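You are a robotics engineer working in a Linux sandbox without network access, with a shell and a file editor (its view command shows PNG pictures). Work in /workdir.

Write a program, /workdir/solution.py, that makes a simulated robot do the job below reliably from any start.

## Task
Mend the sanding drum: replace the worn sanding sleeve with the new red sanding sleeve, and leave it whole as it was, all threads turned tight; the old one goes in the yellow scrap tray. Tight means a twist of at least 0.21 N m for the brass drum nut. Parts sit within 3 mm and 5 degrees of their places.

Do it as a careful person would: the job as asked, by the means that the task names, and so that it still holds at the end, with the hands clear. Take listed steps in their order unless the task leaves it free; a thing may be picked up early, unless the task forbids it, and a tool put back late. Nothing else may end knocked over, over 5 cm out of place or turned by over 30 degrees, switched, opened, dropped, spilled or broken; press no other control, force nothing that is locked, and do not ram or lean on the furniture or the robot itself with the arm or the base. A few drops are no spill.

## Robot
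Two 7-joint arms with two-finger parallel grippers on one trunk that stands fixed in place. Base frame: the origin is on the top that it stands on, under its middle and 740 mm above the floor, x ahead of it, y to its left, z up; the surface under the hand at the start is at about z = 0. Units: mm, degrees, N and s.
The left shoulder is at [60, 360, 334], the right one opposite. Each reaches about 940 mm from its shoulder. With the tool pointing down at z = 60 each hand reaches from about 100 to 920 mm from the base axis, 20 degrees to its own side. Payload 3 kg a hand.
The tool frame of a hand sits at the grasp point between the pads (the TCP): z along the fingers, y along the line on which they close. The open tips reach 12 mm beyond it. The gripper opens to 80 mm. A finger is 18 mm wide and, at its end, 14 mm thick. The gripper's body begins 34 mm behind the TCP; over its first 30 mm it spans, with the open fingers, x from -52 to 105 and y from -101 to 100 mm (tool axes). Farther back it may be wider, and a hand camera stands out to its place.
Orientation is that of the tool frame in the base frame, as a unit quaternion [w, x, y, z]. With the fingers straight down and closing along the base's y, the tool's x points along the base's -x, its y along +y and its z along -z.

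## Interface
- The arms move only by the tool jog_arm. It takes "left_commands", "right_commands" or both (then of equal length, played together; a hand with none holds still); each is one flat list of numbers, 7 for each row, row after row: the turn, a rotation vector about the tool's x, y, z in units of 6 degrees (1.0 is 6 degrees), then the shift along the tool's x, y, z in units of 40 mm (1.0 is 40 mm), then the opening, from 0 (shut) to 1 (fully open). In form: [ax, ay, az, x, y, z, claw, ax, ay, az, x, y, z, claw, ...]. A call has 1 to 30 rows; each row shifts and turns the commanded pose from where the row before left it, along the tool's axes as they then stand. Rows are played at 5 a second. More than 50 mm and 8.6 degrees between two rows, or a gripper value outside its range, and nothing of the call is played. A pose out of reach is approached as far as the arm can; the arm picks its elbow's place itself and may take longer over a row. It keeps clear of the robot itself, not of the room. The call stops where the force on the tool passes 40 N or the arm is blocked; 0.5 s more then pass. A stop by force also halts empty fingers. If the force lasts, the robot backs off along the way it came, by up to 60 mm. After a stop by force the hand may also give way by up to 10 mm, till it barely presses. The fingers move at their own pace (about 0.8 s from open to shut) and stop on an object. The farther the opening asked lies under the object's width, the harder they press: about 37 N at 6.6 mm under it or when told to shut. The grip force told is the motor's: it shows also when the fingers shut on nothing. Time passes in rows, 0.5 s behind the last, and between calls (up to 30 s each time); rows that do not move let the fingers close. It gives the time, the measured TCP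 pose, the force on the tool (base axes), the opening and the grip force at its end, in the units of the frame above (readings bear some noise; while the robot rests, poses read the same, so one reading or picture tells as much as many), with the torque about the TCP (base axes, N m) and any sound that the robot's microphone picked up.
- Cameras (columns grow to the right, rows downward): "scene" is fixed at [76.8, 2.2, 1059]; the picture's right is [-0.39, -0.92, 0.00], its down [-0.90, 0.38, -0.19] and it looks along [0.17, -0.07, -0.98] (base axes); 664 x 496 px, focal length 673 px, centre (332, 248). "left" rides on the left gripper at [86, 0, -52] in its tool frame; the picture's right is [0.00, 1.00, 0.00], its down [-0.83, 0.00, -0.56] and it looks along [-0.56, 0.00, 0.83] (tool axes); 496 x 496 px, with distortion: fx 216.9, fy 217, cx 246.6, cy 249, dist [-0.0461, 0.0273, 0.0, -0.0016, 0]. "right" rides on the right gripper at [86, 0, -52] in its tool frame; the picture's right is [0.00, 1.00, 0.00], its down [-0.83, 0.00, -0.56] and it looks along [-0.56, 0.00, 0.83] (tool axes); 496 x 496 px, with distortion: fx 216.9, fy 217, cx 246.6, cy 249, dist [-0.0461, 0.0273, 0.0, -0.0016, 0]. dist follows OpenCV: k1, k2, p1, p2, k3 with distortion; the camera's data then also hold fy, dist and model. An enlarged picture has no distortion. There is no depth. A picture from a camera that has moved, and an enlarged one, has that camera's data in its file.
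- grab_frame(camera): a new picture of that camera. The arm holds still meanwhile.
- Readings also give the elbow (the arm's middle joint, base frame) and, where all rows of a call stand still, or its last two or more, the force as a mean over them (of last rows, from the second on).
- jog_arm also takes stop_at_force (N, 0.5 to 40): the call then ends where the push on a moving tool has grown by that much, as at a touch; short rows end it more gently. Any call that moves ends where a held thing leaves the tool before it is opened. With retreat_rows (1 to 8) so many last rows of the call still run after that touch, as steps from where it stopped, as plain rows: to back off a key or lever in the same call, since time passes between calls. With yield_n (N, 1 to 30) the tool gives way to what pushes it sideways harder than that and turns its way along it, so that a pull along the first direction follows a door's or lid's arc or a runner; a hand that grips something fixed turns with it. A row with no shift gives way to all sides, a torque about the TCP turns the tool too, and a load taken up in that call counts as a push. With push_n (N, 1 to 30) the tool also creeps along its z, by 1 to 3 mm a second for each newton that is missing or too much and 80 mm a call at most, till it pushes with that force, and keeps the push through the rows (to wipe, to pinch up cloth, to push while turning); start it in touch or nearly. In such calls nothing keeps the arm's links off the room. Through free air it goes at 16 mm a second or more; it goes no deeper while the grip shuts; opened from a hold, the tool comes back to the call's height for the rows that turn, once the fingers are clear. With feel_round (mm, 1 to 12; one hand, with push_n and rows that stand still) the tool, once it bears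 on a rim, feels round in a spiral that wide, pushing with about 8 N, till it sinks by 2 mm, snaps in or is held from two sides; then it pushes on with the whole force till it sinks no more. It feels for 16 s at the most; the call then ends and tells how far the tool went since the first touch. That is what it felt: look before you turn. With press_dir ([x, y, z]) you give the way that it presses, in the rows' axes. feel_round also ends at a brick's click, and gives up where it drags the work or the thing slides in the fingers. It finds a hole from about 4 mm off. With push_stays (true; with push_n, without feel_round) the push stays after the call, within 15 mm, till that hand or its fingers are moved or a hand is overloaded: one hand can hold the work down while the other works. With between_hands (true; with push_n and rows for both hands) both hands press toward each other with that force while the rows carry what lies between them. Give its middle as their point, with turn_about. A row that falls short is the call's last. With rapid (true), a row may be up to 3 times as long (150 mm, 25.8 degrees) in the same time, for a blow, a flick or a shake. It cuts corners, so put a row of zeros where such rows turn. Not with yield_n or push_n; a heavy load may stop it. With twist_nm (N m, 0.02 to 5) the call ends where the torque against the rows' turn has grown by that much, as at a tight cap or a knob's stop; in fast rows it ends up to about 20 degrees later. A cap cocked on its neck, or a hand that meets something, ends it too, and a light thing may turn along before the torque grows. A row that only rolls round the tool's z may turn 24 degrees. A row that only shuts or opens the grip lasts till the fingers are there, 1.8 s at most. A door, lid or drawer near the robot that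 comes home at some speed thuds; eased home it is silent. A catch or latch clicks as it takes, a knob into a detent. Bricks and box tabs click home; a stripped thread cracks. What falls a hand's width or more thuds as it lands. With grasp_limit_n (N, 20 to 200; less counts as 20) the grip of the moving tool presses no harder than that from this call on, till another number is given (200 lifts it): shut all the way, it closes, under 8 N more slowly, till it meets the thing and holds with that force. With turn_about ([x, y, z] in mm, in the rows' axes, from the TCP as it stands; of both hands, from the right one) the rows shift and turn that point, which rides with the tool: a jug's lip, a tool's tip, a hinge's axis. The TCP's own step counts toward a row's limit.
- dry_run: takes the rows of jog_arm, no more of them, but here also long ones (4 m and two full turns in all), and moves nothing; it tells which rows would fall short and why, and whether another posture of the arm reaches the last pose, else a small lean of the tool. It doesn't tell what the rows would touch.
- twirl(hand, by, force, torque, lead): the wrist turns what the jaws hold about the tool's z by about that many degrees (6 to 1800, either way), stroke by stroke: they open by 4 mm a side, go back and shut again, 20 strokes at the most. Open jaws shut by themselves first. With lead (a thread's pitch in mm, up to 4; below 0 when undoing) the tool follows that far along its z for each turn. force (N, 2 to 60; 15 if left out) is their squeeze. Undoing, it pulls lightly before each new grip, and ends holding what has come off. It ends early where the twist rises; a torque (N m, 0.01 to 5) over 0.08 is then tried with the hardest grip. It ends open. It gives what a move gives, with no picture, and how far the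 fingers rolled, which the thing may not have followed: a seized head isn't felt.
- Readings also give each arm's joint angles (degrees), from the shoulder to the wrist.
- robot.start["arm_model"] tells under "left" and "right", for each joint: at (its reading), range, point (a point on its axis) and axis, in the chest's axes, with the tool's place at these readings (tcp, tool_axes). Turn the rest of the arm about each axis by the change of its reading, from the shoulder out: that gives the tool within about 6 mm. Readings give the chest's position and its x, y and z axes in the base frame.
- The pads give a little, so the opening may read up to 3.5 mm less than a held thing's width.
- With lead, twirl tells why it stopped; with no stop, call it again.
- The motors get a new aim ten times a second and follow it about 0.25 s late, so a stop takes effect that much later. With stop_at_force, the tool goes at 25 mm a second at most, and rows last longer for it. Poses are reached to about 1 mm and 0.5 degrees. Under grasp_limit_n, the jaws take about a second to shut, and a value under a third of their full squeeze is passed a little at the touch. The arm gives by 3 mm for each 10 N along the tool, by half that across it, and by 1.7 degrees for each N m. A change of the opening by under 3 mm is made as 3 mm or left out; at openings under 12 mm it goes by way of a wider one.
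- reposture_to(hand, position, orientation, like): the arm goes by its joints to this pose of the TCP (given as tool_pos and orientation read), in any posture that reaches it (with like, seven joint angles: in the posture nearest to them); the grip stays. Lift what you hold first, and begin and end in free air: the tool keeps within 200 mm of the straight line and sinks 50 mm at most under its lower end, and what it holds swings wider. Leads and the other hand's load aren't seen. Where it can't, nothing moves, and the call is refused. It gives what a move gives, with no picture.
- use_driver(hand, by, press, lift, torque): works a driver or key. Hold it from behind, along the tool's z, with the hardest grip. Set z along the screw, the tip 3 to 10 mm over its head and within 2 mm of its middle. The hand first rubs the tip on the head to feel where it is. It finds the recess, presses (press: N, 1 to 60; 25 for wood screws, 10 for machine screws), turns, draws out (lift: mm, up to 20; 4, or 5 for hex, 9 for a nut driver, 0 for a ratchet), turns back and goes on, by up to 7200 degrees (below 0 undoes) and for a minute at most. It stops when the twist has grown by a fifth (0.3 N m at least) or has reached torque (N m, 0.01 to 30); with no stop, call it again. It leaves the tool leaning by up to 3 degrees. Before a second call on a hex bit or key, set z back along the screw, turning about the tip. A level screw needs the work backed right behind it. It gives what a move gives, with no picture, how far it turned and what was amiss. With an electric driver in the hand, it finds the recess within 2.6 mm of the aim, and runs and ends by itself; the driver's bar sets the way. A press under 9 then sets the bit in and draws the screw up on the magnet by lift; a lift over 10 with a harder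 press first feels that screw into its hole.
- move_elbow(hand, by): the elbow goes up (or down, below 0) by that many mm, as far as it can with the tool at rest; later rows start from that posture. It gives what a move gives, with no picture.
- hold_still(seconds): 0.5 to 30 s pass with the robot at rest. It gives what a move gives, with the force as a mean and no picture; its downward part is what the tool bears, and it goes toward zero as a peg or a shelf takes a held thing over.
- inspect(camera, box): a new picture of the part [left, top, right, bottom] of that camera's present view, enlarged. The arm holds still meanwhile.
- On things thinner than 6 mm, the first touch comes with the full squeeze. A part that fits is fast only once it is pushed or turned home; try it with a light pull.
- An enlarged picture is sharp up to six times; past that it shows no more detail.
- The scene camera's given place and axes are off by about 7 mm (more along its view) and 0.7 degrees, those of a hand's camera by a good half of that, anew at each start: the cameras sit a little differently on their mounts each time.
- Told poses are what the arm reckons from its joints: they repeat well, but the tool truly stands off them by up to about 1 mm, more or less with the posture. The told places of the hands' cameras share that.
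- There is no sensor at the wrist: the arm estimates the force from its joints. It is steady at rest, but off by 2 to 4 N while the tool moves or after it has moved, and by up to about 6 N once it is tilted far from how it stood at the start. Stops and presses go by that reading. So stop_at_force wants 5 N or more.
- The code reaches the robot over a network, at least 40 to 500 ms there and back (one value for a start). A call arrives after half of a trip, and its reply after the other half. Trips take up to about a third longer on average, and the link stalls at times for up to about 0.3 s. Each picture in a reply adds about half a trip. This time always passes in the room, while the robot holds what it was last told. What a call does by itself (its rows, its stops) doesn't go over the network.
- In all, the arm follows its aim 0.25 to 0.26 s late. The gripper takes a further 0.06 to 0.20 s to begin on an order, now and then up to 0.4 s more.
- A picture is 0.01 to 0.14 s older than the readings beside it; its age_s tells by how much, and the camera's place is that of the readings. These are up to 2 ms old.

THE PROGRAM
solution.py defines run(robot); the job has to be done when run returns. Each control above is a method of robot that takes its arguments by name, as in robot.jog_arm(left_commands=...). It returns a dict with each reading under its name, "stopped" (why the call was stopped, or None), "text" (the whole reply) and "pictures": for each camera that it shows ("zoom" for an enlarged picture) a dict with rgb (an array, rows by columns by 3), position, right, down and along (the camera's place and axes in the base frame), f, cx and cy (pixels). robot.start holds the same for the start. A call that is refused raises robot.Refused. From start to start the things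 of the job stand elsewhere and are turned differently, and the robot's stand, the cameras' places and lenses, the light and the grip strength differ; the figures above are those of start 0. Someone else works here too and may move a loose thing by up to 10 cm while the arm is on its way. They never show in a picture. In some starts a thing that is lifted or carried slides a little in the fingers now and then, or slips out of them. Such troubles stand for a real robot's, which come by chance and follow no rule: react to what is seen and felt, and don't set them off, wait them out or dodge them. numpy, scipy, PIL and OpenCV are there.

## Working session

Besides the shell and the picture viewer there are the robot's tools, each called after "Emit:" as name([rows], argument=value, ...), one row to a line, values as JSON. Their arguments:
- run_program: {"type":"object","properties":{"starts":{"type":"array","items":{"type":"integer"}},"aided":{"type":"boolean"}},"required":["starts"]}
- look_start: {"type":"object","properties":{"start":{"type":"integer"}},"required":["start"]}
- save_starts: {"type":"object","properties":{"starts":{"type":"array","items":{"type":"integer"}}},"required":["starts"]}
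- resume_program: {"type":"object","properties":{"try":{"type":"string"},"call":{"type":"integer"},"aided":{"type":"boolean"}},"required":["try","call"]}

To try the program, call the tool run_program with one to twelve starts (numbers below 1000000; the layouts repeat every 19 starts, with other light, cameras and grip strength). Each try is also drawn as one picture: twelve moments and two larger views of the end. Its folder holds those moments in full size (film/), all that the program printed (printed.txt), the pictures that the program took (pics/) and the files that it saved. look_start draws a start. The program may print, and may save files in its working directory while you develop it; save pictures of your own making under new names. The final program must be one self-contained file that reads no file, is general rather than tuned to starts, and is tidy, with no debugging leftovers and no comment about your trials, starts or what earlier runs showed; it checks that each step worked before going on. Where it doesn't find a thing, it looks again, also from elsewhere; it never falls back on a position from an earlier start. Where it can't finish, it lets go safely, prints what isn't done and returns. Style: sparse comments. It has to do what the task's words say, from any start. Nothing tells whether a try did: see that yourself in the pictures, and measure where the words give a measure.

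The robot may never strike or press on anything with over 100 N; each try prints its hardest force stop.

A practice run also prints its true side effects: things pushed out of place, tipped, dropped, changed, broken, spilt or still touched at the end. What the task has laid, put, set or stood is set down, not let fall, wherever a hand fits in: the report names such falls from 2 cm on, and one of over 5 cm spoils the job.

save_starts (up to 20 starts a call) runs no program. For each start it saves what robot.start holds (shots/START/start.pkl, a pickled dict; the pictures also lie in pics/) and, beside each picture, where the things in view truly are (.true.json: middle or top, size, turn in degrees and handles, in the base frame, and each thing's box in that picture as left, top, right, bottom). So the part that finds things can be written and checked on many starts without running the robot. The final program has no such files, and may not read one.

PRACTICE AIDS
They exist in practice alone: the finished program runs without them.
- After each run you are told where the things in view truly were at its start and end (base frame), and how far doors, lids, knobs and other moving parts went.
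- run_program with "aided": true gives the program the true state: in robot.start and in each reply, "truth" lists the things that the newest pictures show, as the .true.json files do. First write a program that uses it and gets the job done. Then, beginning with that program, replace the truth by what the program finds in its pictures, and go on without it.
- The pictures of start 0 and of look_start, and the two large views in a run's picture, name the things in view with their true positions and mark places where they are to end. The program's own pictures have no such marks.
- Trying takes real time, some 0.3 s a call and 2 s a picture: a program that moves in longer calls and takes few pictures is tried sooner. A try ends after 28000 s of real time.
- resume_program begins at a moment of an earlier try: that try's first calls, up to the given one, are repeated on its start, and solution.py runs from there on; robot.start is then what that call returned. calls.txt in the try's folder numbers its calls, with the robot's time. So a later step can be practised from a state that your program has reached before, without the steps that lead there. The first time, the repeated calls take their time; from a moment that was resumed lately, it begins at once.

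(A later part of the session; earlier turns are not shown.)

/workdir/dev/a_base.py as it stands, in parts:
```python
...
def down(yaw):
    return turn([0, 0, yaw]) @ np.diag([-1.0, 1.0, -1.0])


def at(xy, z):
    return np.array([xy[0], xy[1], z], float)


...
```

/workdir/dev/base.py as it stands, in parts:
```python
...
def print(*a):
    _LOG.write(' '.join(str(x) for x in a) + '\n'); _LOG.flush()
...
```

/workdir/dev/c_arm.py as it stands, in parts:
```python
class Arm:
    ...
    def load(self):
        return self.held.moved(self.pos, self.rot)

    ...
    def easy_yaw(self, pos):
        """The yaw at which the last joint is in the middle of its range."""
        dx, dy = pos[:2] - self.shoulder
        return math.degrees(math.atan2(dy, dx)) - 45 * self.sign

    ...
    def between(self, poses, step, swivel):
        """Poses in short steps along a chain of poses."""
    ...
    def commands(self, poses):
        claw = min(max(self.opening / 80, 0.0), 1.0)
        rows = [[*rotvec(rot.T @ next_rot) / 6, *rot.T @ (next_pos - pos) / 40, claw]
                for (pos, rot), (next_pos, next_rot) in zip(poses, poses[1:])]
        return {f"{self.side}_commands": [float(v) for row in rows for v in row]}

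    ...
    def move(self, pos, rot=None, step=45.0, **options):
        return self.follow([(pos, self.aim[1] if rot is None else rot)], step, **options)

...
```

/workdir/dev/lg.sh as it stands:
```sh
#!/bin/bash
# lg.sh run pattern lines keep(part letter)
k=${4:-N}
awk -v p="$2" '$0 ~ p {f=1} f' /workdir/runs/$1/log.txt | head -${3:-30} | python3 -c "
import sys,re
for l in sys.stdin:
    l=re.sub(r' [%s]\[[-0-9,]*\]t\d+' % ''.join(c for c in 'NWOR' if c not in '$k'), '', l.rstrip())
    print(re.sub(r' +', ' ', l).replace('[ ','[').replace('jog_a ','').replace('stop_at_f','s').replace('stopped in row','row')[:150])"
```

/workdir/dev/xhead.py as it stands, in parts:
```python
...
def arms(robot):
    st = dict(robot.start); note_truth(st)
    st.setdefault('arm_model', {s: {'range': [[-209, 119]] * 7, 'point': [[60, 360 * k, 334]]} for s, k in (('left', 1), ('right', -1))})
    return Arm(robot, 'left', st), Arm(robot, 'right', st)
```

```bash
cd /workdir; dev/lg.sh 021_start9 "> transfer worn" 45 O; echo; grep -n -A14 "> find nut" runs/021_start3/log.txt | cut -c1-200 | head -5; grep -n -B12 -A6 "HARD" runs/021_start3/log.txt | sed -e 's/ [WOR]\[[-0-9,]*\]t[0-9]*//g' -e 's/  */ /g' | cut -c1-190
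```

```text
> transfer worn sleeve n 109 dry 25
> plan_grasp worn sleeve n 109 dry 25
 @426 l p [472.2 358.7 400.3] F [-0.7 -0.3 1.4] w 37.20 ff 0.00 O[243,55,85]t0
 PLAN right lean/yaw [0. 0. 0.] 105.00 axis [0. 0. -1.] depth 0.00 open 76.00 route 3
 @431 r p [241.8 54.6 154.5] F [-1.5 -0.5 0.8] w 76.00 ff 0.00 O[243,55,85]t0
 S 37 look_at_drum drum share 0.84 top [243. 55.5 141.7] tilt 0.00
 @432 r p [243.1 56.1 145.6] F [1. -0.9 1. ] w 76.00 ff 0.10 O[243,55,85]t0
 @435 r s=8 p [243.1 55.2 109.8] F [0.2 -0.2 0. ] w 76.00 ff 0.00 O[243,55,85]t0
 @437 r grasp_lim=22 p [243.1 55.2 109.8] F [0. -0.3 0.3] w 52.60 ff 18.50 O[242,55,85]t0
> lift right n 115 dry 27
 @439 r s=20 p [242.6 55. 134.6] F [2. -0.9 -4.2] w 52.60 ff 18.70 O[242,55,110]t0
> look_at_tray right n 116 dry 27
! look_at_tray Trouble the right arm has no way to where it is needed
> set_down right n 116 dry 30
 S 38 check_grip worn sleeve share 0.96 top [242.6 55.1 135.6] tilt 0.30 err [0.6 -0.1 0.6] truetilt 0
 @447 r p [330.6 -127.9 117.6] F [0.9 -0.4 -0.3] w 52.50 ff 23.00 O[331,-128,93]t1
 S 39 check_grip worn sleeve share 0.98 top [330.7 -127.9 118.5] tilt 1.00 err [0.1 0.2 0.5] truetilt 1
 @451 r s=6 p [331. -127.2 65.7] F [0.6 -0.9 -0.3] w 52.50 ff 22.90 O[331,-127,41]t1
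 @453 r s=6 p [331.7 -127.5 61.9] F [-0.4 -0.4 -0.5] w 52.50 ff 23.40 O[331,-127,37]t0 row 7 (right hand): the force on the tool changed by as much as
 S 40 check_grip worn sleeve share 0.98 top [331.9 -127.5 62.8] tilt 0.40 err [0.8 -0.5 0.8] truetilt 0
 @455 r p [331.7 -127.5 61.9] F [-0.3 -0.4 -0.3] w 68.50 ff 0.10 O[331,-127,37]t0
 @457 r p [330.8 -127.7 106.8] F [0.5 -1. -3.9] w 68.50 ff 0.00 O[331,-127,37]t0
 S 41 look worn sleeve share 0.93 top [331.9 -127.3 62.5] tilt 0.60 err [0.7 -0.1 0.6] truetilt 0
> plan_grasp worn sleeve n 125 dry 31
 PLAN right lean/yaw [0. 0. 0.] 15.00 axis [0. 0. -1.] depth 0.00 open 76.00 route 3
 @460 r p [331.8 -127.1 107.5] F [0.3 -1.4 -1.2] w 76.50 ff 0.10 O[331,-127,37]t0
 S 42 look worn sleeve share 0.92 top [332. -127.3 62.4] tilt 0.50 err [0.8 -0.2 0.4] truetilt 0
 @462 r p [332.3 -127.1 97.6] F [-0.8 -0.3 -0.6] w 76.50 ff 0.10 O[331,-127,37]t0
 @464 r s=8 p [331.8 -127. 62.1] F [1.7 -1.2 0.4] w 76.50 ff 0.00 O[331,-127,37]t0
 @467 r grasp_lim=22 p [332.2 -127.5 62. ] F [0.6 -1. -0.6] w 49.90 ff 20.90 O[331,-127,37]t0
> lift right n 130 dry 32
 @469 r s=20 p [331.5 -127. 86.7] F [1. 0.2 -1.8] w 49.70 ff 20.20 O[331,-127,62]t0
> look_at_tray right n 131 dry 32
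! look_at_tray Trouble the right arm has no way to where it is needed
> set_down right n 131 dry 35
 S 43 check_grip worn sleeve share 0.84 top [334.6 -126. 84.8] tilt 1.40 err [4.1 1.2 -2.2] truetilt 0
 @474 r p [326.9 -128.3 119.7] F [-0.9 0. 0.6] w 49.70 ff 20.30 O[326,-129,95]t1
 S 44 check_grip worn sleeve share 0.83 top [330.3 -127.2 117.5] tilt 0.40 err [4.5 1.8 -2.5] truetilt 1
 @478 r s=6 p [327.6 -128.6 69. ] F [2. 0.2 0.1] w 49.70 ff 19.50 O[326,-129,44]t1
 @481 r s=6 p [327.1 -128.7 62.6] F [0.8 0.2 0.1] w 49.70 ff 20.50 O[326,-129,38]t1 row 7 (right hand): the force on the tool changed by as much as wa
 S 45 check_grip worn sleeve share 0.85 top [330. -127.8 60.8] tilt 0.10 err [4.1 1.2 -2.2] truetilt 1
 @483 r p [327.1 -128.6 62.6] F [0.7 0.2 0.2] w 65.70 ff 0.20 O[326,-129,37]t0
 @485 r p [328.2 -128.4 108.1] F [0.5 0.8 -1.1] w 65.70 ff 0.10 O[326,-129,37]t0
 S 46 look worn sleeve share 0.94 top [326.4 -128.8 62.8] tilt 0.50 err [0.2 0.3 0.8] truetilt 0
> plan_grasp worn sleeve n 140 dry 36

217:> find nut n 168 dry 44
218-  @462 l jog_a p [ 240.9 -254.1  300.5] F [ 0.9  2.2 -0.9] w 51.60 ff 0.10 N[282,-181,21]t0 W[314,-53,117]t0 O[310,206,41]t0 R[315,-54,85]t0 
219-  S 57 examine nut share 0.95 top [ 282.2 -182.5   31.9] tilt 3.20 err [ 0.6 -1.6  2.4] truetilt 0
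220-> plan_grasp nut  n 171 dry 45
221-  PLAN left lean/yaw [-0.8 -3.1  0. ] -134.58 axis [ 0.  0. -1.] depth 3.50 open 51.20 route 3
213- @453 r jog_a p [ 470.2 -359.8 400.3] F [0.2 0.8 0.4] w 43.20 ff 0.00 N[241,-253,21]t0 
214- PLAN left lean/yaw [0. 0. 0.] -150.00 axis [ 0. 0. -1.] depth 3.50 open 51.20 route 3
215- @460 l jog_a p [ 241.3 -254.8 71.2] F [ 0.5 1.4 -0.7] w 51.60 ff 0.10 N[256,-227,21]t0 
216- S 55 look nut share 0.14 top [ 245.9 -233.6 21. ] tilt 10.30 err [-23.6 -27.2 -8.4] truetilt 0
217-> find nut n 168 dry 44
218- @462 l jog_a p [ 240.9 -254.1 300.5] F [ 0.9 2.2 -0.9] w 51.60 ff 0.10 N[282,-181,21]t0 
219- S 57 examine nut share 0.95 top [ 282.2 -182.5 31.9] tilt 3.20 err [ 0.6 -1.6 2.4] truetilt 0
220-> plan_grasp nut n 171 dry 45
221- PLAN left lean/yaw [-0.8 -3.1 0. ] -134.58 axis [ 0. 0. -1.] depth 3.50 open 51.20 route 3
222- @466 l jog_a p [ 279.7 -182.2 73.2] F [ 0.8 0.9 -1.2] w 51.60 ff 0.10 N[282,-181,21]t0 
223- S 58 look nut share 0.96 top [ 281.9 -181.5 29.4] tilt 0.90 err [-0.2 -0.4 -0.1] truetilt 0
224- @467 l jog_a p [ 281.3 -181.5 62.1] F [ 0.7 0.7 -1.5] w 51.60 ff 0.10 N[282,-181,21]t0 
225: HARD stops so far: 1, the hardest at 40 N
226- @470 l jog_a stop_at_f=8 p [ 281.4 -182. 28.2] F [ 1.2 0. -0.4] w 51.60 ff 0.10 N[282,-181,21]t0 stopped in row 10 (left hand): the force on the tool passed its limit at 40 N (the readi
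227- @471 l jog_a stop_at_f=10 p [ 282.2 -181.6 27.4] F [1.1 0.4 2.7] w 51.60 ff 0.10 N[282,-181,21]t0 
228- @472 l jog_a grasp_lim=200 p [ 282.6 -182.4 27.2] F [1.2 1. 3.7] w 28.70 ff 39.00 N[283,-182,21]t0 
229-> lift left n 177 dry 46
230- @473 l jog_a stop_at_f=20 p [ 282.3 -181.1 50.9] F [ 0.3 0.6 -3. ] w 28.70 ff 38.50 N[283,-181,45]t1 
231-> install left n 178 dry 46
```

```bash
cd /workdir; python3 - <<'E'
import pickle
s=pickle.load(open('shots/0/start.pkl','rb'))
m=s['arm_model']
import pprint
pprint.pprint(m['left'],width=200)
pprint.pprint(m['right'],width=200)
E
ls dev
```

```text
{'at': [11.76, -0.84, 6.31, 119.86, 0.09, 60.91, 17.99],
 'axis': [[0.0, 0.0, -1.0], [0.2039, 0.979, 0.0], [0.0143, -0.003, -0.9999], [0.3102, 0.9507, 0.0016], [-0.8315, 0.2705, 0.4852], [0.3095, 0.9509, 0.0002], [-0.0011, 0.0001, 1.0]],
 'point': [[60.0, 360.0, 0.0], [60.0, 360.0, 0.0], [55.5, 360.9, 316.0], [133.9, 335.4, 317.2], [491.2, 219.0, 203.0], [491.2, 219.0, 203.0], [575.0, 191.7, 96.1]],
 'range': [[-164.0, 164.0], [-99.0, 99.0], [-164.0, 164.0], [6.0, 174.0], [-164.0, 164.0], [-33.0, 179.0], [-209.0, 119.0]],
 'slides': [False, False, False, False, False, False, False],
 'tcp': [575.1, 191.7, -3.9],
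 'tool_axes': [[-1.0, 0.0006, -0.0011], [0.0006, 1.0, -0.0001], [0.0011, -0.0001, -1.0]]}
{'at': [6.84, -21.84, 6.72, 134.05, 2.69, 67.77, 12.08],
 'axis': [[0.0, 0.0, 1.0], [-0.1191, 0.9929, 0.0], [-0.3694, -0.0443, 0.9282], [-0.226, 0.9732, -0.0435], [0.9047, 0.1931, -0.3798], [-0.2088, 0.978, -0.0001], [-0.0015, -0.0005, -1.0]],
 'point': [[60.0, -360.0, 0.0], [60.0, -360.0, 0.0], [-56.7, -374.0, 293.3], [17.6, -355.4, 323.8], [394.8, -270.9, 254.2], [394.8, -270.9, 254.2], [480.7, -252.5, 147.1]],
 'range': [[-164.0, 164.0], [-99.0, 99.0], [-164.0, 164.0], [6.0, 174.0], [-164.0, 164.0], [-33.0, 179.0], [-209.0, 119.0]],
 'slides': [False, False, False, False, False, False, False],
 'tcp': [480.6, -252.6, 47.1],
 'tool_axes': [[-1.0, 0.0004, 0.0015], [0.0004, 1.0, -0.0005], [-0.0015, -0.0005, -1.0]]}
a_base.py
b_vision.py
base.py
build.sh
c_arm.py
d_job.py
e1.py
e10.py
e11.py
e12.py
e13.py
e2.py
e3.py
e4.py
e5.py
e6.py
e7.py
e8.py
e9.py
ed.py
hook.py
hook2.py
hook_drop.py
hook_twist.py
lg.sh
mont.py
old
p1_motion.py
p3_plan.py
show.py
sm.sh
vt.py
xhead.py
```

```bash
cd /workdir; ls runs/021_start3; sed -n 170,178p runs/021_start3/calls.txt | cut -c1-500; grep -c . runs/021_start3/calls.txt; grep -h -o "passed its limit.*" runs/0[12]*/calls.txt | sort | uniq -c | head; cat dev/xhead.py; cat dev/show.py
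```

```text
calls.txt
data.pkl
film
film.png
log.txt
pics
printed.txt
solution.py
170 403.6 s inspect
171 403.9 s dry_run
172 405.4 s jog_arm
173 406.6 s jog_arm
174 407.9 s jog_arm
175 410.4 s hold_still
176 410.5 s dry_run
177 414.4 s jog_arm
178 414.5 s dry_run
308
np.set_printoptions(precision=1, suppress=True, linewidth=200)
TRUTH = {}
NAMES = {'N': 'brass drum nut', 'W': 'drum washer', 'O': 'worn sanding sleeve', 'R': 'new red sanding sleeve'}
def note_truth(r):
    for x in r.get('truth') or []:
        if 'centre' in x: TRUTH[x['name']] = x
def T(k): return np.array(TRUTH[NAMES[k]]['centre'], float)
_call = Arm.call
def call(self, name, **args):
    r = _call(self, name, **args); note_truth(r); return r
Arm.call = call
def say(a, tag, k='R', s=None):
    t = TRUTH.get(NAMES[k], {})
    print(tag, 'p', a.pos, 'F', np.array(a.reading('force')), 'w', a.width, 'ff', a.reading('finger_force'), t.get('centre'), t.get('tilt'), (s or '')[:50])
def arms(robot):
    st = dict(robot.start); note_truth(st)
    st.setdefault('arm_model', {s: {'range': [[-209, 119]] * 7, 'point': [[60, 360 * k, 334]]} for s, k in (('left', 1), ('right', -1))})
    return Arm(robot, 'left', st), Arm(robot, 'right', st)
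import sys, pickle, cv2, numpy as np
def load(run):
    D = pickle.load(open(f'/workdir/runs/{run}/data.pkl', 'rb'))
    for d in D:
        if d['pic']['rgb'].ndim < 3: d['pic']['rgb'] = cv2.imdecode(d['pic']['rgb'], 1)
    return D
def sheet(items, out, cols=5, size=330):
    ims = []
    for im, label in items:
        im = cv2.resize(np.ascontiguousarray(im[..., ::-1]), (size, size), interpolation=cv2.INTER_AREA)
        cv2.putText(im, label, (3, 12), 0, 0.42, (255, 0, 255), 1); ims.append(im)
    while len(ims) % cols: ims.append(np.zeros_like(ims[0]))
    cv2.imwrite(out, np.vstack([np.hstack(ims[i:i + cols]) for i in range(0, len(ims), cols)]))
if __name__ == '__main__':
    items = []
    for a in sys.argv[1:]:
        run, pat = a.split(':')
        for i, d in enumerate(load(run)):
            if (pat[0].isdigit() and str(i) in pat.split(',')) or (not pat[0].isdigit() and any(d['tag'].startswith(p) for p in pat.split(','))): items.append((d['pic']['rgb'], f"{run[4:]} {i} {d['tag']}"))
    sheet(items, '/workdir/pics/a.png', min(6, len(items)), 300 if len(items) > 6 else 496 if len(items) < 4 else 330)
```

```bash
cd /workdir; for r in runs/016_* runs/021_*; do echo -n "$(basename $r): "; grep "blue sleeve" $r/log.txt | awk '{printf "%s(%s) ", $7, $2}'; grep "blue sleeve" $r/log.txt | tail -1 | cut -c1-120 | sed 's/.*top/top/'; done; grep -n "survey\|calibrate" runs/021_start3/log.txt | head
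```

```text
016_start0: 0.98(4) top [ 352.  -269.6   66.5] tilt 0.10 err [2.1 0.4 4.5] truetilt 0
016_start20: 0.98(4) top [ 298.6 -274.3   65.9] tilt 0.30 err [-1.4 -4.2  3.9] truetilt 0
016_start21: 0.98(4) top [ 349.3 -268.3   56.6] tilt 0.60 err [-0.9  1.9 -5.4] truetilt 0
016_start22: 0.97(4) top [ 357.2 -270.5   51.3] tilt 0.40 err [  7.   -0.5 -10.7] truetilt 0
016_start23: 0.97(4) top [ 353.7 -272.6   55.1] tilt 0.30 err [ 3.7 -2.5 -6.9] truetilt 0
016_start24: 0.98(4) top [ 347.  -270.7   57.3] tilt 0.60 err [-3.2 -0.5 -4.7] truetilt 0
016_start25: 0.97(4) top [ 302.7 -215.2   56.3] tilt 0.50 err [ 2.6  4.9 -5.7] truetilt 0
016_start30: 0.98(4) top [ 354.8 -220.9   62.6] tilt 0.50 err [ 4.8 -0.7  0.6] truetilt 0
016_start32: 0.98(4) top [ 308.9 -267.2   68.7] tilt 0.30 err [-2.1 -2.   6.7] truetilt 0
016_start34: 0.97(4) top [ 363.2 -300.    63.5] tilt 0.60 err [ 3.9 -2.   1.5] truetilt 0
016_start36: 0.98(4) top [ 347.3 -275.6   56.7] tilt 0.50 err [-2.9 -5.5 -5.3] truetilt 0
016_start7: 0.98(4) top [ 300.1 -319.6   68.3] tilt 0.50 err [0.1 0.6 6.3] truetilt 0
021_start10: 0.98(4) top [ 299.2 -271.9   66.7] tilt 0.70 err [-1.  -1.7  4.7] truetilt 0
021_start12: 0.97(4) top [ 352.3 -271.    53.7] tilt 0.50 err [ 2.2 -0.9 -8.3] truetilt 0
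021_start14: 0.98(4) top [ 299.6 -323.7   58.2] tilt 0.60 err [-0.5 -3.5 -3.8] truetilt 0
021_start16: 0.98(4) top [ 345.8 -364.6   57.5] tilt 0.90 err [-4.6  5.6 -4.5] truetilt 0
021_start2: 0.97(4) top [ 345.7 -265.5   67.9] tilt 0.80 err [-4.3  4.9  5.9] truetilt 0
021_start24: 0.97(4) top [ 346.9 -270.7   57.3] tilt 0.60 err [-3.3 -0.5 -4.7] truetilt 0
021_start25: 0.97(4) top [ 302.7 -215.3   56.3] tilt 0.50 err [ 2.5  4.8 -5.7] truetilt 0
021_start3: 0.97(4) top [ 353.3 -270.6   60.1] tilt 0.50 err [ 3.2 -0.5 -1.9] truetilt 0
021_start8: 0.98(4) top [ 305.4 -217.8   60.5] tilt 0.30 err [ 5.3  2.4 -1.5] truetilt 0
021_start9: 0.96(4) top [ 299.7 -219.6   55.2] tilt 0.20 err [-2.3  3.5 -6.8] truetilt 0
1:> survey n None dry None
9:> calibrate right n 9 dry 4
11:  S 5 calibrate drum share 0.92 top [314.7 -50.9 141.2] tilt 0.00
13:  S 6 calibrate drum share 0.86 top [318.  -52.7 141.2] tilt 0.00
15:  S 7 calibrate drum share 0.87 top [313.4 -53.5 141.5] tilt 0.00
17:  S 8 calibrate drum share 0.88 top [313.6 -53.1 141.7] tilt 0.00
19:> calibrate left n 17 dry 8
22:  S 9 calibrate drum share 0.92 top [311.4 -54.6 139.3] tilt 0.00
24:  S 10 calibrate drum share 0.88 top [315.  -50.5 139.5] tilt 0.00
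26:  S 11 calibrate drum share 0.88 top [315.5 -58.7 139.5] tilt 0.00
```

```bash
cd /workdir; python3 - <<'E'
import pickle,glob,numpy as np
for r in sorted(glob.glob('runs/0[12]*_start*')):
    try: D=pickle.load(open(r+'/data.pkl','rb'))
    except Exception: continue
    if not D or not isinstance(D[0],dict) or 'truth' not in D[0]: continue
    out=[]
    for n in ('sanding drum','yellow scrap tray','blue sanding sleeve'):
        P=[np.array(d['truth'][n]['centre'][:2]) for d in D if n in d['truth']]
        if P:
            j=max([np.linalg.norm(a-b) for a,b in zip(P,P[1:])] or [0])
            if j>12: out.append(f'{n} jump {j:.0f}')
    print(r[5:],out, end='; ')
E
cat > dev/e14.py <<'E'
def run(robot):
    L, R = arms(robot)
    import collections
    R.move(np.array([470., -360, 400]), down(0)); L.move(np.array([470., 360, 400]), down(0))
    which = int(abs(robot.start['left_tool_pos'][0] * 10 + robot.start['left_force'][1] * 10)) 
    reasons = collections.Counter()
    for z, off in ((30, 0), (220, 0), (30, 90), (30, -90)):
        print('z', z, 'yaw offset', off, ' columns y=-400..400')
        for x in (420, 340, 260, 200, 140, 100, 60):
            line = ''
            for y in range(-400, 401, 50):
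                p = np.array([x, y, z], float); rot = down(L.easy_yaw(p) + off)
                try:
                    t = robot.dry_run(**L.commands(L.between([L.aim, (at(p, 260), rot), (p, rot)], 110, 28)))['text']
                except robot.Refused as e:
                    t = 'fall short refused'
                if 'fall short' in t:
                    import re
                    k = re.sub(r'[-0-9.]+', '#', t)[:230]
                    reasons[k] += 1
                    line += ' ' + chr(97 + list(reasons).index(k) % 26)
                else: line += ' .'
            print(f'{x:4d}', line)
    for i, (k, n) in enumerate(reasons.items()): print(chr(97 + i % 26), n, k)
E
cat dev/a_base.py dev/b_vision.py dev/c_arm.py dev/xhead.py dev/e14.py > solution.py
```

```text
010_start20 []; 010_start21 []; 010_start22 []; 010_start23 []; 010_start24 []; 010_start25 []; 010_start28 []; 010_start30 []; 010_start32 []; 010_start34 []; 010_start36 []; 010_start37 []; 011_start24 []; 012_start0 []; 012_start7 []; 016_start0 []; 016_start20 []; 016_start21 []; 016_start22 []; 016_start23 []; 016_start24 []; 016_start25 []; 016_start30 []; 016_start32 []; 016_start34 []; 016_start36 []; 016_start7 []; 021_start10 []; 021_start12 []; 021_start14 []; 021_start16 []; 021_start2 ['yellow scrap tray jump 27']; 021_start24 []; 021_start25 []; 021_start3 []; 021_start8 []; 021_start9 []; 
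```

Emit:
run_program(starts=[9], aided=true)

```text
start 9: the program ran to its end; ended at 180 s after 478 calls; force stops 0; side effects: none; picture: runs/022_start9/film.png
truly, at the start (base frame, mm): sanding drum middle [240.0, 45.0, 77.0], turned -105.0 degrees; new red sanding sleeve middle [176.0, -184.0, 37.0], turned 21.0 degrees; drum washer middle [243.0, 55.0, 117.0], turned -105.0 degrees; brass drum nut middle [243.0, 55.0, 131.0], turned -105.0 degrees; worn sanding sleeve middle [243.0, 55.0, 85.0], turned -105.0 degrees; yellow scrap tray top [259.0, 252.0, 16.0], turned -90.0 degrees; sanding drum leaflet middle [524.0, -61.0, 133.0], turned -87.0 degrees; yellow scrap tray middle [259.0, 252.0, 27.0], turned -90.0 degrees
truly, at the end (base frame, mm): sanding drum middle [240.0, 45.0, 77.0], turned -105.0 degrees; new red sanding sleeve middle [176.0, -184.0, 37.0], turned 21.0 degrees; drum washer middle [243.0, 55.0, 117.0], turned -105.0 degrees; brass drum nut middle [243.0, 55.0, 131.0], turned -105.0 degrees; worn sanding sleeve middle [243.0, 55.0, 85.0], turned -105.0 degrees; yellow scrap tray top [259.0, 252.0, 16.0], turned -90.0 degrees; blue sanding sleeve middle [302.0, -223.0, 37.0], turned -90.0 degrees; sanding drum leaflet middle [524.0, -61.0, 133.0], turned -87.0 degrees; yellow scrap tray middle [259.0, 252.0, 27.0], turned -90.0 degrees
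, #, # (row #: the arm would meet the other arm; short by # mm and # degrees; no clear posture reaches the last pose from here)
g 1 left hand would fall short: row #, # (row #: the arm would meet the other arm; short by # mm and # degrees; another posture of the arm reaches the last pose)
h 1 left hand would fall short: row #, #, #, #, # (row #: joint # at its end (# is at the shoulder); short by # mm and # degrees; no clear posture reaches the last pose from here)
i 1 left hand would fall short: row # (row #: joint # at its end (# is at the shoulder); short by # mm and # degrees; another posture of the arm reaches the last pose)
j 1 left hand would fall short: row #, #, #, # (row #: joint #, # at its end (# is at the shoulder); short by # mm and # degrees; another posture of the arm reaches the last pose)
k 1 left hand would fall short: row # (row #: the arm would meet the other arm; short by # mm and # degrees; another posture of the arm reaches the last pose)
l 2 left hand would fall short: row #, #, #, #, # (row #: joint #, # at its end (# is at the shoulder); short by # mm and # degrees; another posture of the arm reaches the last pose)
m 1 left hand would fall short: row #, #, # (row #: the arm would meet the other arm; short by # mm and # degrees; another posture of the arm reaches the last pose)
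n 1 left hand would fall short: row # (row #: the arm would meet the robot's body; short by # mm and # degrees; another posture of the arm reaches the last pose)
o 1 left hand would fall short: row #, #, #, #, # (row #: joint #, # at its end (# is at the shoulder); short by # mm and # degrees; no clear posture reaches the last pose from here; it does with the tool turned by [#, #, #] degrees a
p 2 left hand would fall short: row #, #, #, #, #, # (row #: joint #, # at its end (# is at the shoulder); short by # mm and # degrees; no clear posture reaches the last pose from here)
q 1 left hand would fall short: row #, #, # (row #: the arm would meet the robot's body; short by # mm and # degrees; another posture of the arm reaches the last pose)
r 1 left hand would fall short: row #, #, #, #, #, # (row #: joint #, # at its end (# is at the shoulder); short by # mm and # degrees; no clear posture reaches the last pose from here; it does with the tool turned by [#, #, #] degree
s 3 left hand would fall short: row #, #, #, #, #, #, # (row #: joint #, # at its end (# is at the shoulder); short by # mm and # degrees; no clear posture reaches the last pose from here)
```

```bash
cd /workdir; cut -c1-170 runs/022_start9/printed.txt | head -42
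```

```text
z 30 yaw offset 0  columns y=-400..400
 420  a b c c . . . . . . . . . . . . .
 340  d b . . . . . . . . . . . . . . .
 260  . . . . . . . . . . . . e f g g g
 200  h h i . . . . . . . . j f g k l k
 140  a a h m . . . . . . . f g n n n n
 100  a a h h c . . i . . . f o n n n n
  60  a a a h m . p q r i . o s n n t u
z 220 yaw offset 0  columns y=-400..400
 420  v v w w . . . . . . . . . . . . .
 340  v v . . . . . . . . . . . . . . .
 260  . . . . . . . . . . . . . i x x x
 200  w w . . . . . . . . . . y x x z x
 140  a a w w . . . . . . . y x q q q q
 100  a a b b w . . . . . . y p q q q q
  60  a a a b w . . i . . . p p q q l c
z 30 yaw offset 90  columns y=-400..400
 420  a b c c . . . . . . . . . . . . .
 340  d c . . . . . . . . . . . . . . .
 260  i . . . . . . . . . . . e f g g g
 200  h m v x . . . . . . . j f g k k k
 140  a a h h m c . . . . . f g d u n n
 100  a a a a m c . i . i . g e n n n n
  60  f f a a m g p p r q i g s n h n n
z 30 yaw offset -90  columns y=-400..400
 420  a b c c . . . . . . . . . . . . .
 340  d b . . . . . . . . . . . . . . .
 260  . . . . . . . . . . . . i f f g g
 200  m m m x . . . . . . . j f j e k s
 140  h h h h m k . . . . . f l u u n n
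 100  a a a a m m . . . i n f o p p t n
  60  f a a a d c q x r q i l r s s s n
a 25 left hand would fall short: row #, #, #, #, # (row #: the arm would meet the other arm; short by # mm and # degrees; no clear posture reaches the last pose from here
b 5 left hand would fall short: row #, #, #, #, # (row #: the arm would meet the other arm; short by # mm and # degrees; another posture of the arm reaches the last pose)
c 11 left hand would fall short: row #, #, #, # (row #: the arm would meet the other arm; short by # mm and # degrees; another posture of the arm reaches the last pose)
d 4 left hand would fall short: row #, #, #, #, # (row #: the arm would meet the other arm; short by # mm and # degrees; no clear posture reaches the last pose from here;
e 2 left hand would fall short: row # (row #: joint #, # at its end (# is at the shoulder); short by # mm and # degrees; another posture of the arm reaches the last pose)
f 12 left hand would fall short: row #, #, # (row #: joint #, # at its end (# is at the shoulder); short by # mm and # degrees; another posture of the arm reaches the las
g 14 left hand would fall short: row #, #, #, # (row #: the arm would meet the robot's body; short by # mm and # degrees; another posture of the arm reaches the last pose
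h 13 left hand would fall short: row #, #, #, # (row #: the arm would meet the other arm; short by # mm and # degrees; no clear posture reaches the last pose from here)
i 11 left hand would fall short: row # (row #: the arm would meet the robot's body; short by # mm and # degrees; no clear posture reaches the last pose from here; it does
j 3 left hand would fall short: row #, # (row #: joint #, # at its end (# is at the shoulder); short by # mm and # degrees; another posture of the arm reaches the last po
```

```bash
cd /workdir; dev/lg.sh 021_start2 "> find worn" 62 O
```

```text
> find worn sleeve n 78 dry 20
 @347 r p [306.6 156. 299.9] F [-1.4 0.8 -1. ] w 80.00 ff 0.10 O[306,110,39]t90
 S 25 examine worn sleeve share 0.94 top [303.3 134.7 40.8] tilt 88.90 err [-0.3 -0.2 1.3] truetilt 90
> plan_grasp worn sleeve n 81 dry 21
 PLAN right lean/yaw [-43.7 -4.2 0. ] 95.56 axis [-0.7 0. -0.7] depth 3.50 open 76.00 route 3
 @353 r p [301.7 162.9 73. ] F [-0.6 -1.3 0.5] w 76.00 ff 0.20 O[306,110,39]t90
 S 26 look worn sleeve share 0.97 top [303.8 135.8 40.9] tilt 89.80 err [0.2 0.9 1.8] truetilt 90
 @355 r p [301.9 157.4 66.4] F [-1.7 -0.8 1.4] w 76.00 ff 0.10 O[306,110,39]t90
 @357 r s=8 p [303.2 147.6 57. ] F [-1.6 -1.9 1.5] w 76.00 ff 0.10 O[306,110,39]t90 row 6 (right hand): the force on the tool changed by as much as wa
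 @358 r s=10 p [303.2 147.3 57. ] F [-2.1 -0.1 0. ] w 76.10 ff 0.30 O[306,110,39]t90 row 5 (right hand): the force on the tool changed by as much as w
 @360 r p [303.3 147.7 57.2] F [-2.5 -0.6 3.3] w 76.10 ff 0.30 O[306,110,39]t90
 @361 r p [300.1 178.8 88.2] F [-0.8 -1.2 -1.3] w 76.00 ff 0.00 O[306,110,39]t90
> plan_grasp worn sleeve n 88 dry 22
 @368 r p [468.7 -358.7 401.5] F [-1.3 0.9 0.9] w 76.00 ff 0.10 O[306,110,39]t90
 PLAN left lean/yaw [15.1 1.5 0. ] -84.48 axis [-1. 0. -0.3] depth 6.53 open 76.00 route 3
 @373 l p [308.4 79.7 84.1] F [0.1 0.9 1.9] w 76.20 ff 0.10 O[306,110,39]t90
 S 27 look worn sleeve share 0.92 top [304. 134.4 39.3] tilt 90.40 err [0.4 -0.4 0.5] truetilt 90
 @375 l p [308.8 81.9 74.4] F [-0.7 0.5 1.3] w 76.20 ff 0.00 O[306,110,39]t90
 @378 l s=8 p [307.9 91. 39.6] F [-0.5 0.3 2.4] w 76.20 ff 0.00 O[306,110,39]t90
 @380 l grasp_lim=22 p [307.9 91.1 39.5] F [-0.6 0.4 2.5] w 49.70 ff 21.50 O[306,110,38]t90
> lift left n 94 dry 24
 @382 l s=20 p [308.1 91.5 64.1] F [-0.8 0.2 1.1] w 49.60 ff 20.60 O[306,110,63]t90
> look_at_tray left n 95 dry 24
 @384 l p [317.9 158.1 259.8] F [-0.4 0.2 2.1] w 49.60 ff 20.80 O[314,176,254]t105
> set_down left n 97 dry 25
 S 29 check_grip worn sleeve share 0.83 top [319.8 150.1 256.1] tilt 76.20 err [0.4 -2.2 -2.9] truetilt 105
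! set_down Trouble there is no room to set the worn sleeve down
> set_down left n 98 dry 25
 S 30 check_grip worn sleeve share 0.84 top [319.8 150. 256. ] tilt 76.20 err [0.4 -2.3 -2.9] truetilt 105
 @396 l p [247.7 -259.2 101.3] F [-0.1 0.7 1.8] w 49.50 ff 21.10 O[260,-273,100]t91
 S 31 check_grip worn sleeve share 0.71 top [244.1 -254.2 98.7] tilt 89.50 err [1.2 0.6 -0.5] truetilt 91
 @401 l s=6 p [246.9 -259.4 46.9] F [-0.8 1.5 1.6] w 49.50 ff 20.10 O[260,-273,45]t91
 @403 l s=6 p [247. -259.1 40.2] F [-2.3 0.3 4.5] w 49.50 ff 20.40 O[260,-273,39]t91
 S 32 check_grip worn sleeve share 0.83 top [242.1 -254. 34.6] tilt 90.30 err [-0.9 0.7 -4.3] truetilt 91
 @405 l p [247.3 -259.1 39.2] F [-0.6 -0.4 3.4] w 65.50 ff 0.10 O[260,-272,38]t90
 @406 l p [239.9 -251.7 83.7] F [0.3 0.2 2. ] w 65.50 ff 0.10 O[260,-273,39]t90
 S 33 look worn sleeve share 0.89 top [242.9 -255.2 39.3] tilt 90.10 err [-0.1 -0.5 0.3] truetilt 90
> plan_grasp worn sleeve n 107 dry 35
 PLAN left lean/yaw [-22.1 -20.4 0. ] -227.25 axis [-0.9 0. -0.5] depth 5.25 open 76.00 route 3
 @410 l p [232.1 -242.9 78.3] F [-0.8 0.5 1.9] w 76.50 ff 0.00 O[260,-273,39]t90
 S 34 look worn sleeve share 0.98 top [277. -291.7 39.3] tilt 90.20 err [0. -0.4 0.4] truetilt 90
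 @412 l p [234.6 -245.9 71.6] F [-1.8 0.4 1.7] w 76.50 ff 0.10 O[260,-273,39]t90
 @414 l s=8 p [246.8 -259. 39.2] F [-1. -0.5 1.8] w 76.50 ff 0.10 O[260,-273,39]t90
 @417 l grasp_lim=22 p [246.9 -258.8 39.7] F [-1. -0.4 1.8] w 49.80 ff 21.20 O[260,-273,38]t90
> lift left n 112 dry 36
 @418 l s=20 p [246.9 -258.5 64.6] F [-1.9 -0.5 2.4] w 49.70 ff 20.90 O[260,-273,63]t90
> look_at_tray left n 113 dry 36
 @426 l p [320.6 159.4 259. ] F [-0.6 -0.3 1. ] w 49.70 ff 21.10 O[317,175,248]t120
> set_down left n 115 dry 37
 S 36 check_grip worn sleeve share 0.88 top [322.2 151.9 256.5] tilt 60.80 err [0.1 -1.9 -3.7] truetilt 120
! set_down Trouble there is no room to set the worn sleeve down
> set_down left n 116 dry 37
 S 37 check_grip worn sleeve share 0.85 top [322.5 152.7 257.7] tilt 60.70 err [0.4 -1.1 -2.5] truetilt 120
 @443 l p [226.4 -16.1 98.9] F [-0.1 1.5 1.5] w 49.70 ff 21.20 O[240,-3,98]t90
 S 38 check_grip worn sleeve share 0.86 top [222.4 -19.8 93.1] tilt 89.90 err [0.6 -0.6 -5. ] truetilt 90
 @447 l s=6 p [226.6 -15.1 48.8] F [-0.7 1.4 3.1] w 49.70 ff 20.90 O[241,-2,47]t90
 @449 l s=6 p [226.5 -15.2 41.6] F [-0.1 1.8 2.9] w 49.70 ff 21.40 O[241,-2,40]t90
 S 39 check_grip worn sleeve share 0.89 top [222.5 -18.9 35.8] tilt 90.10 err [-0.4 0.3 -4.2] truetilt 90
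 @451 l p [226.5 -15.2 41.6] F [-0.1 1.9 3.1] w 65.70 ff 0.00 O[240,-2,38]t90
 @452 l p [209.8 -30. 80.6] F [-0.1 0.7 1.3] w 65.70 ff 0.10 O[240,-2,39]t90
 S 40 look worn sleeve share 0.97 top [222.1 -18.9 39.6] tilt 89.80 err [0.3 0.3 0.5] truetilt 90
> plan_grasp worn sleeve n 125 dry 71
```

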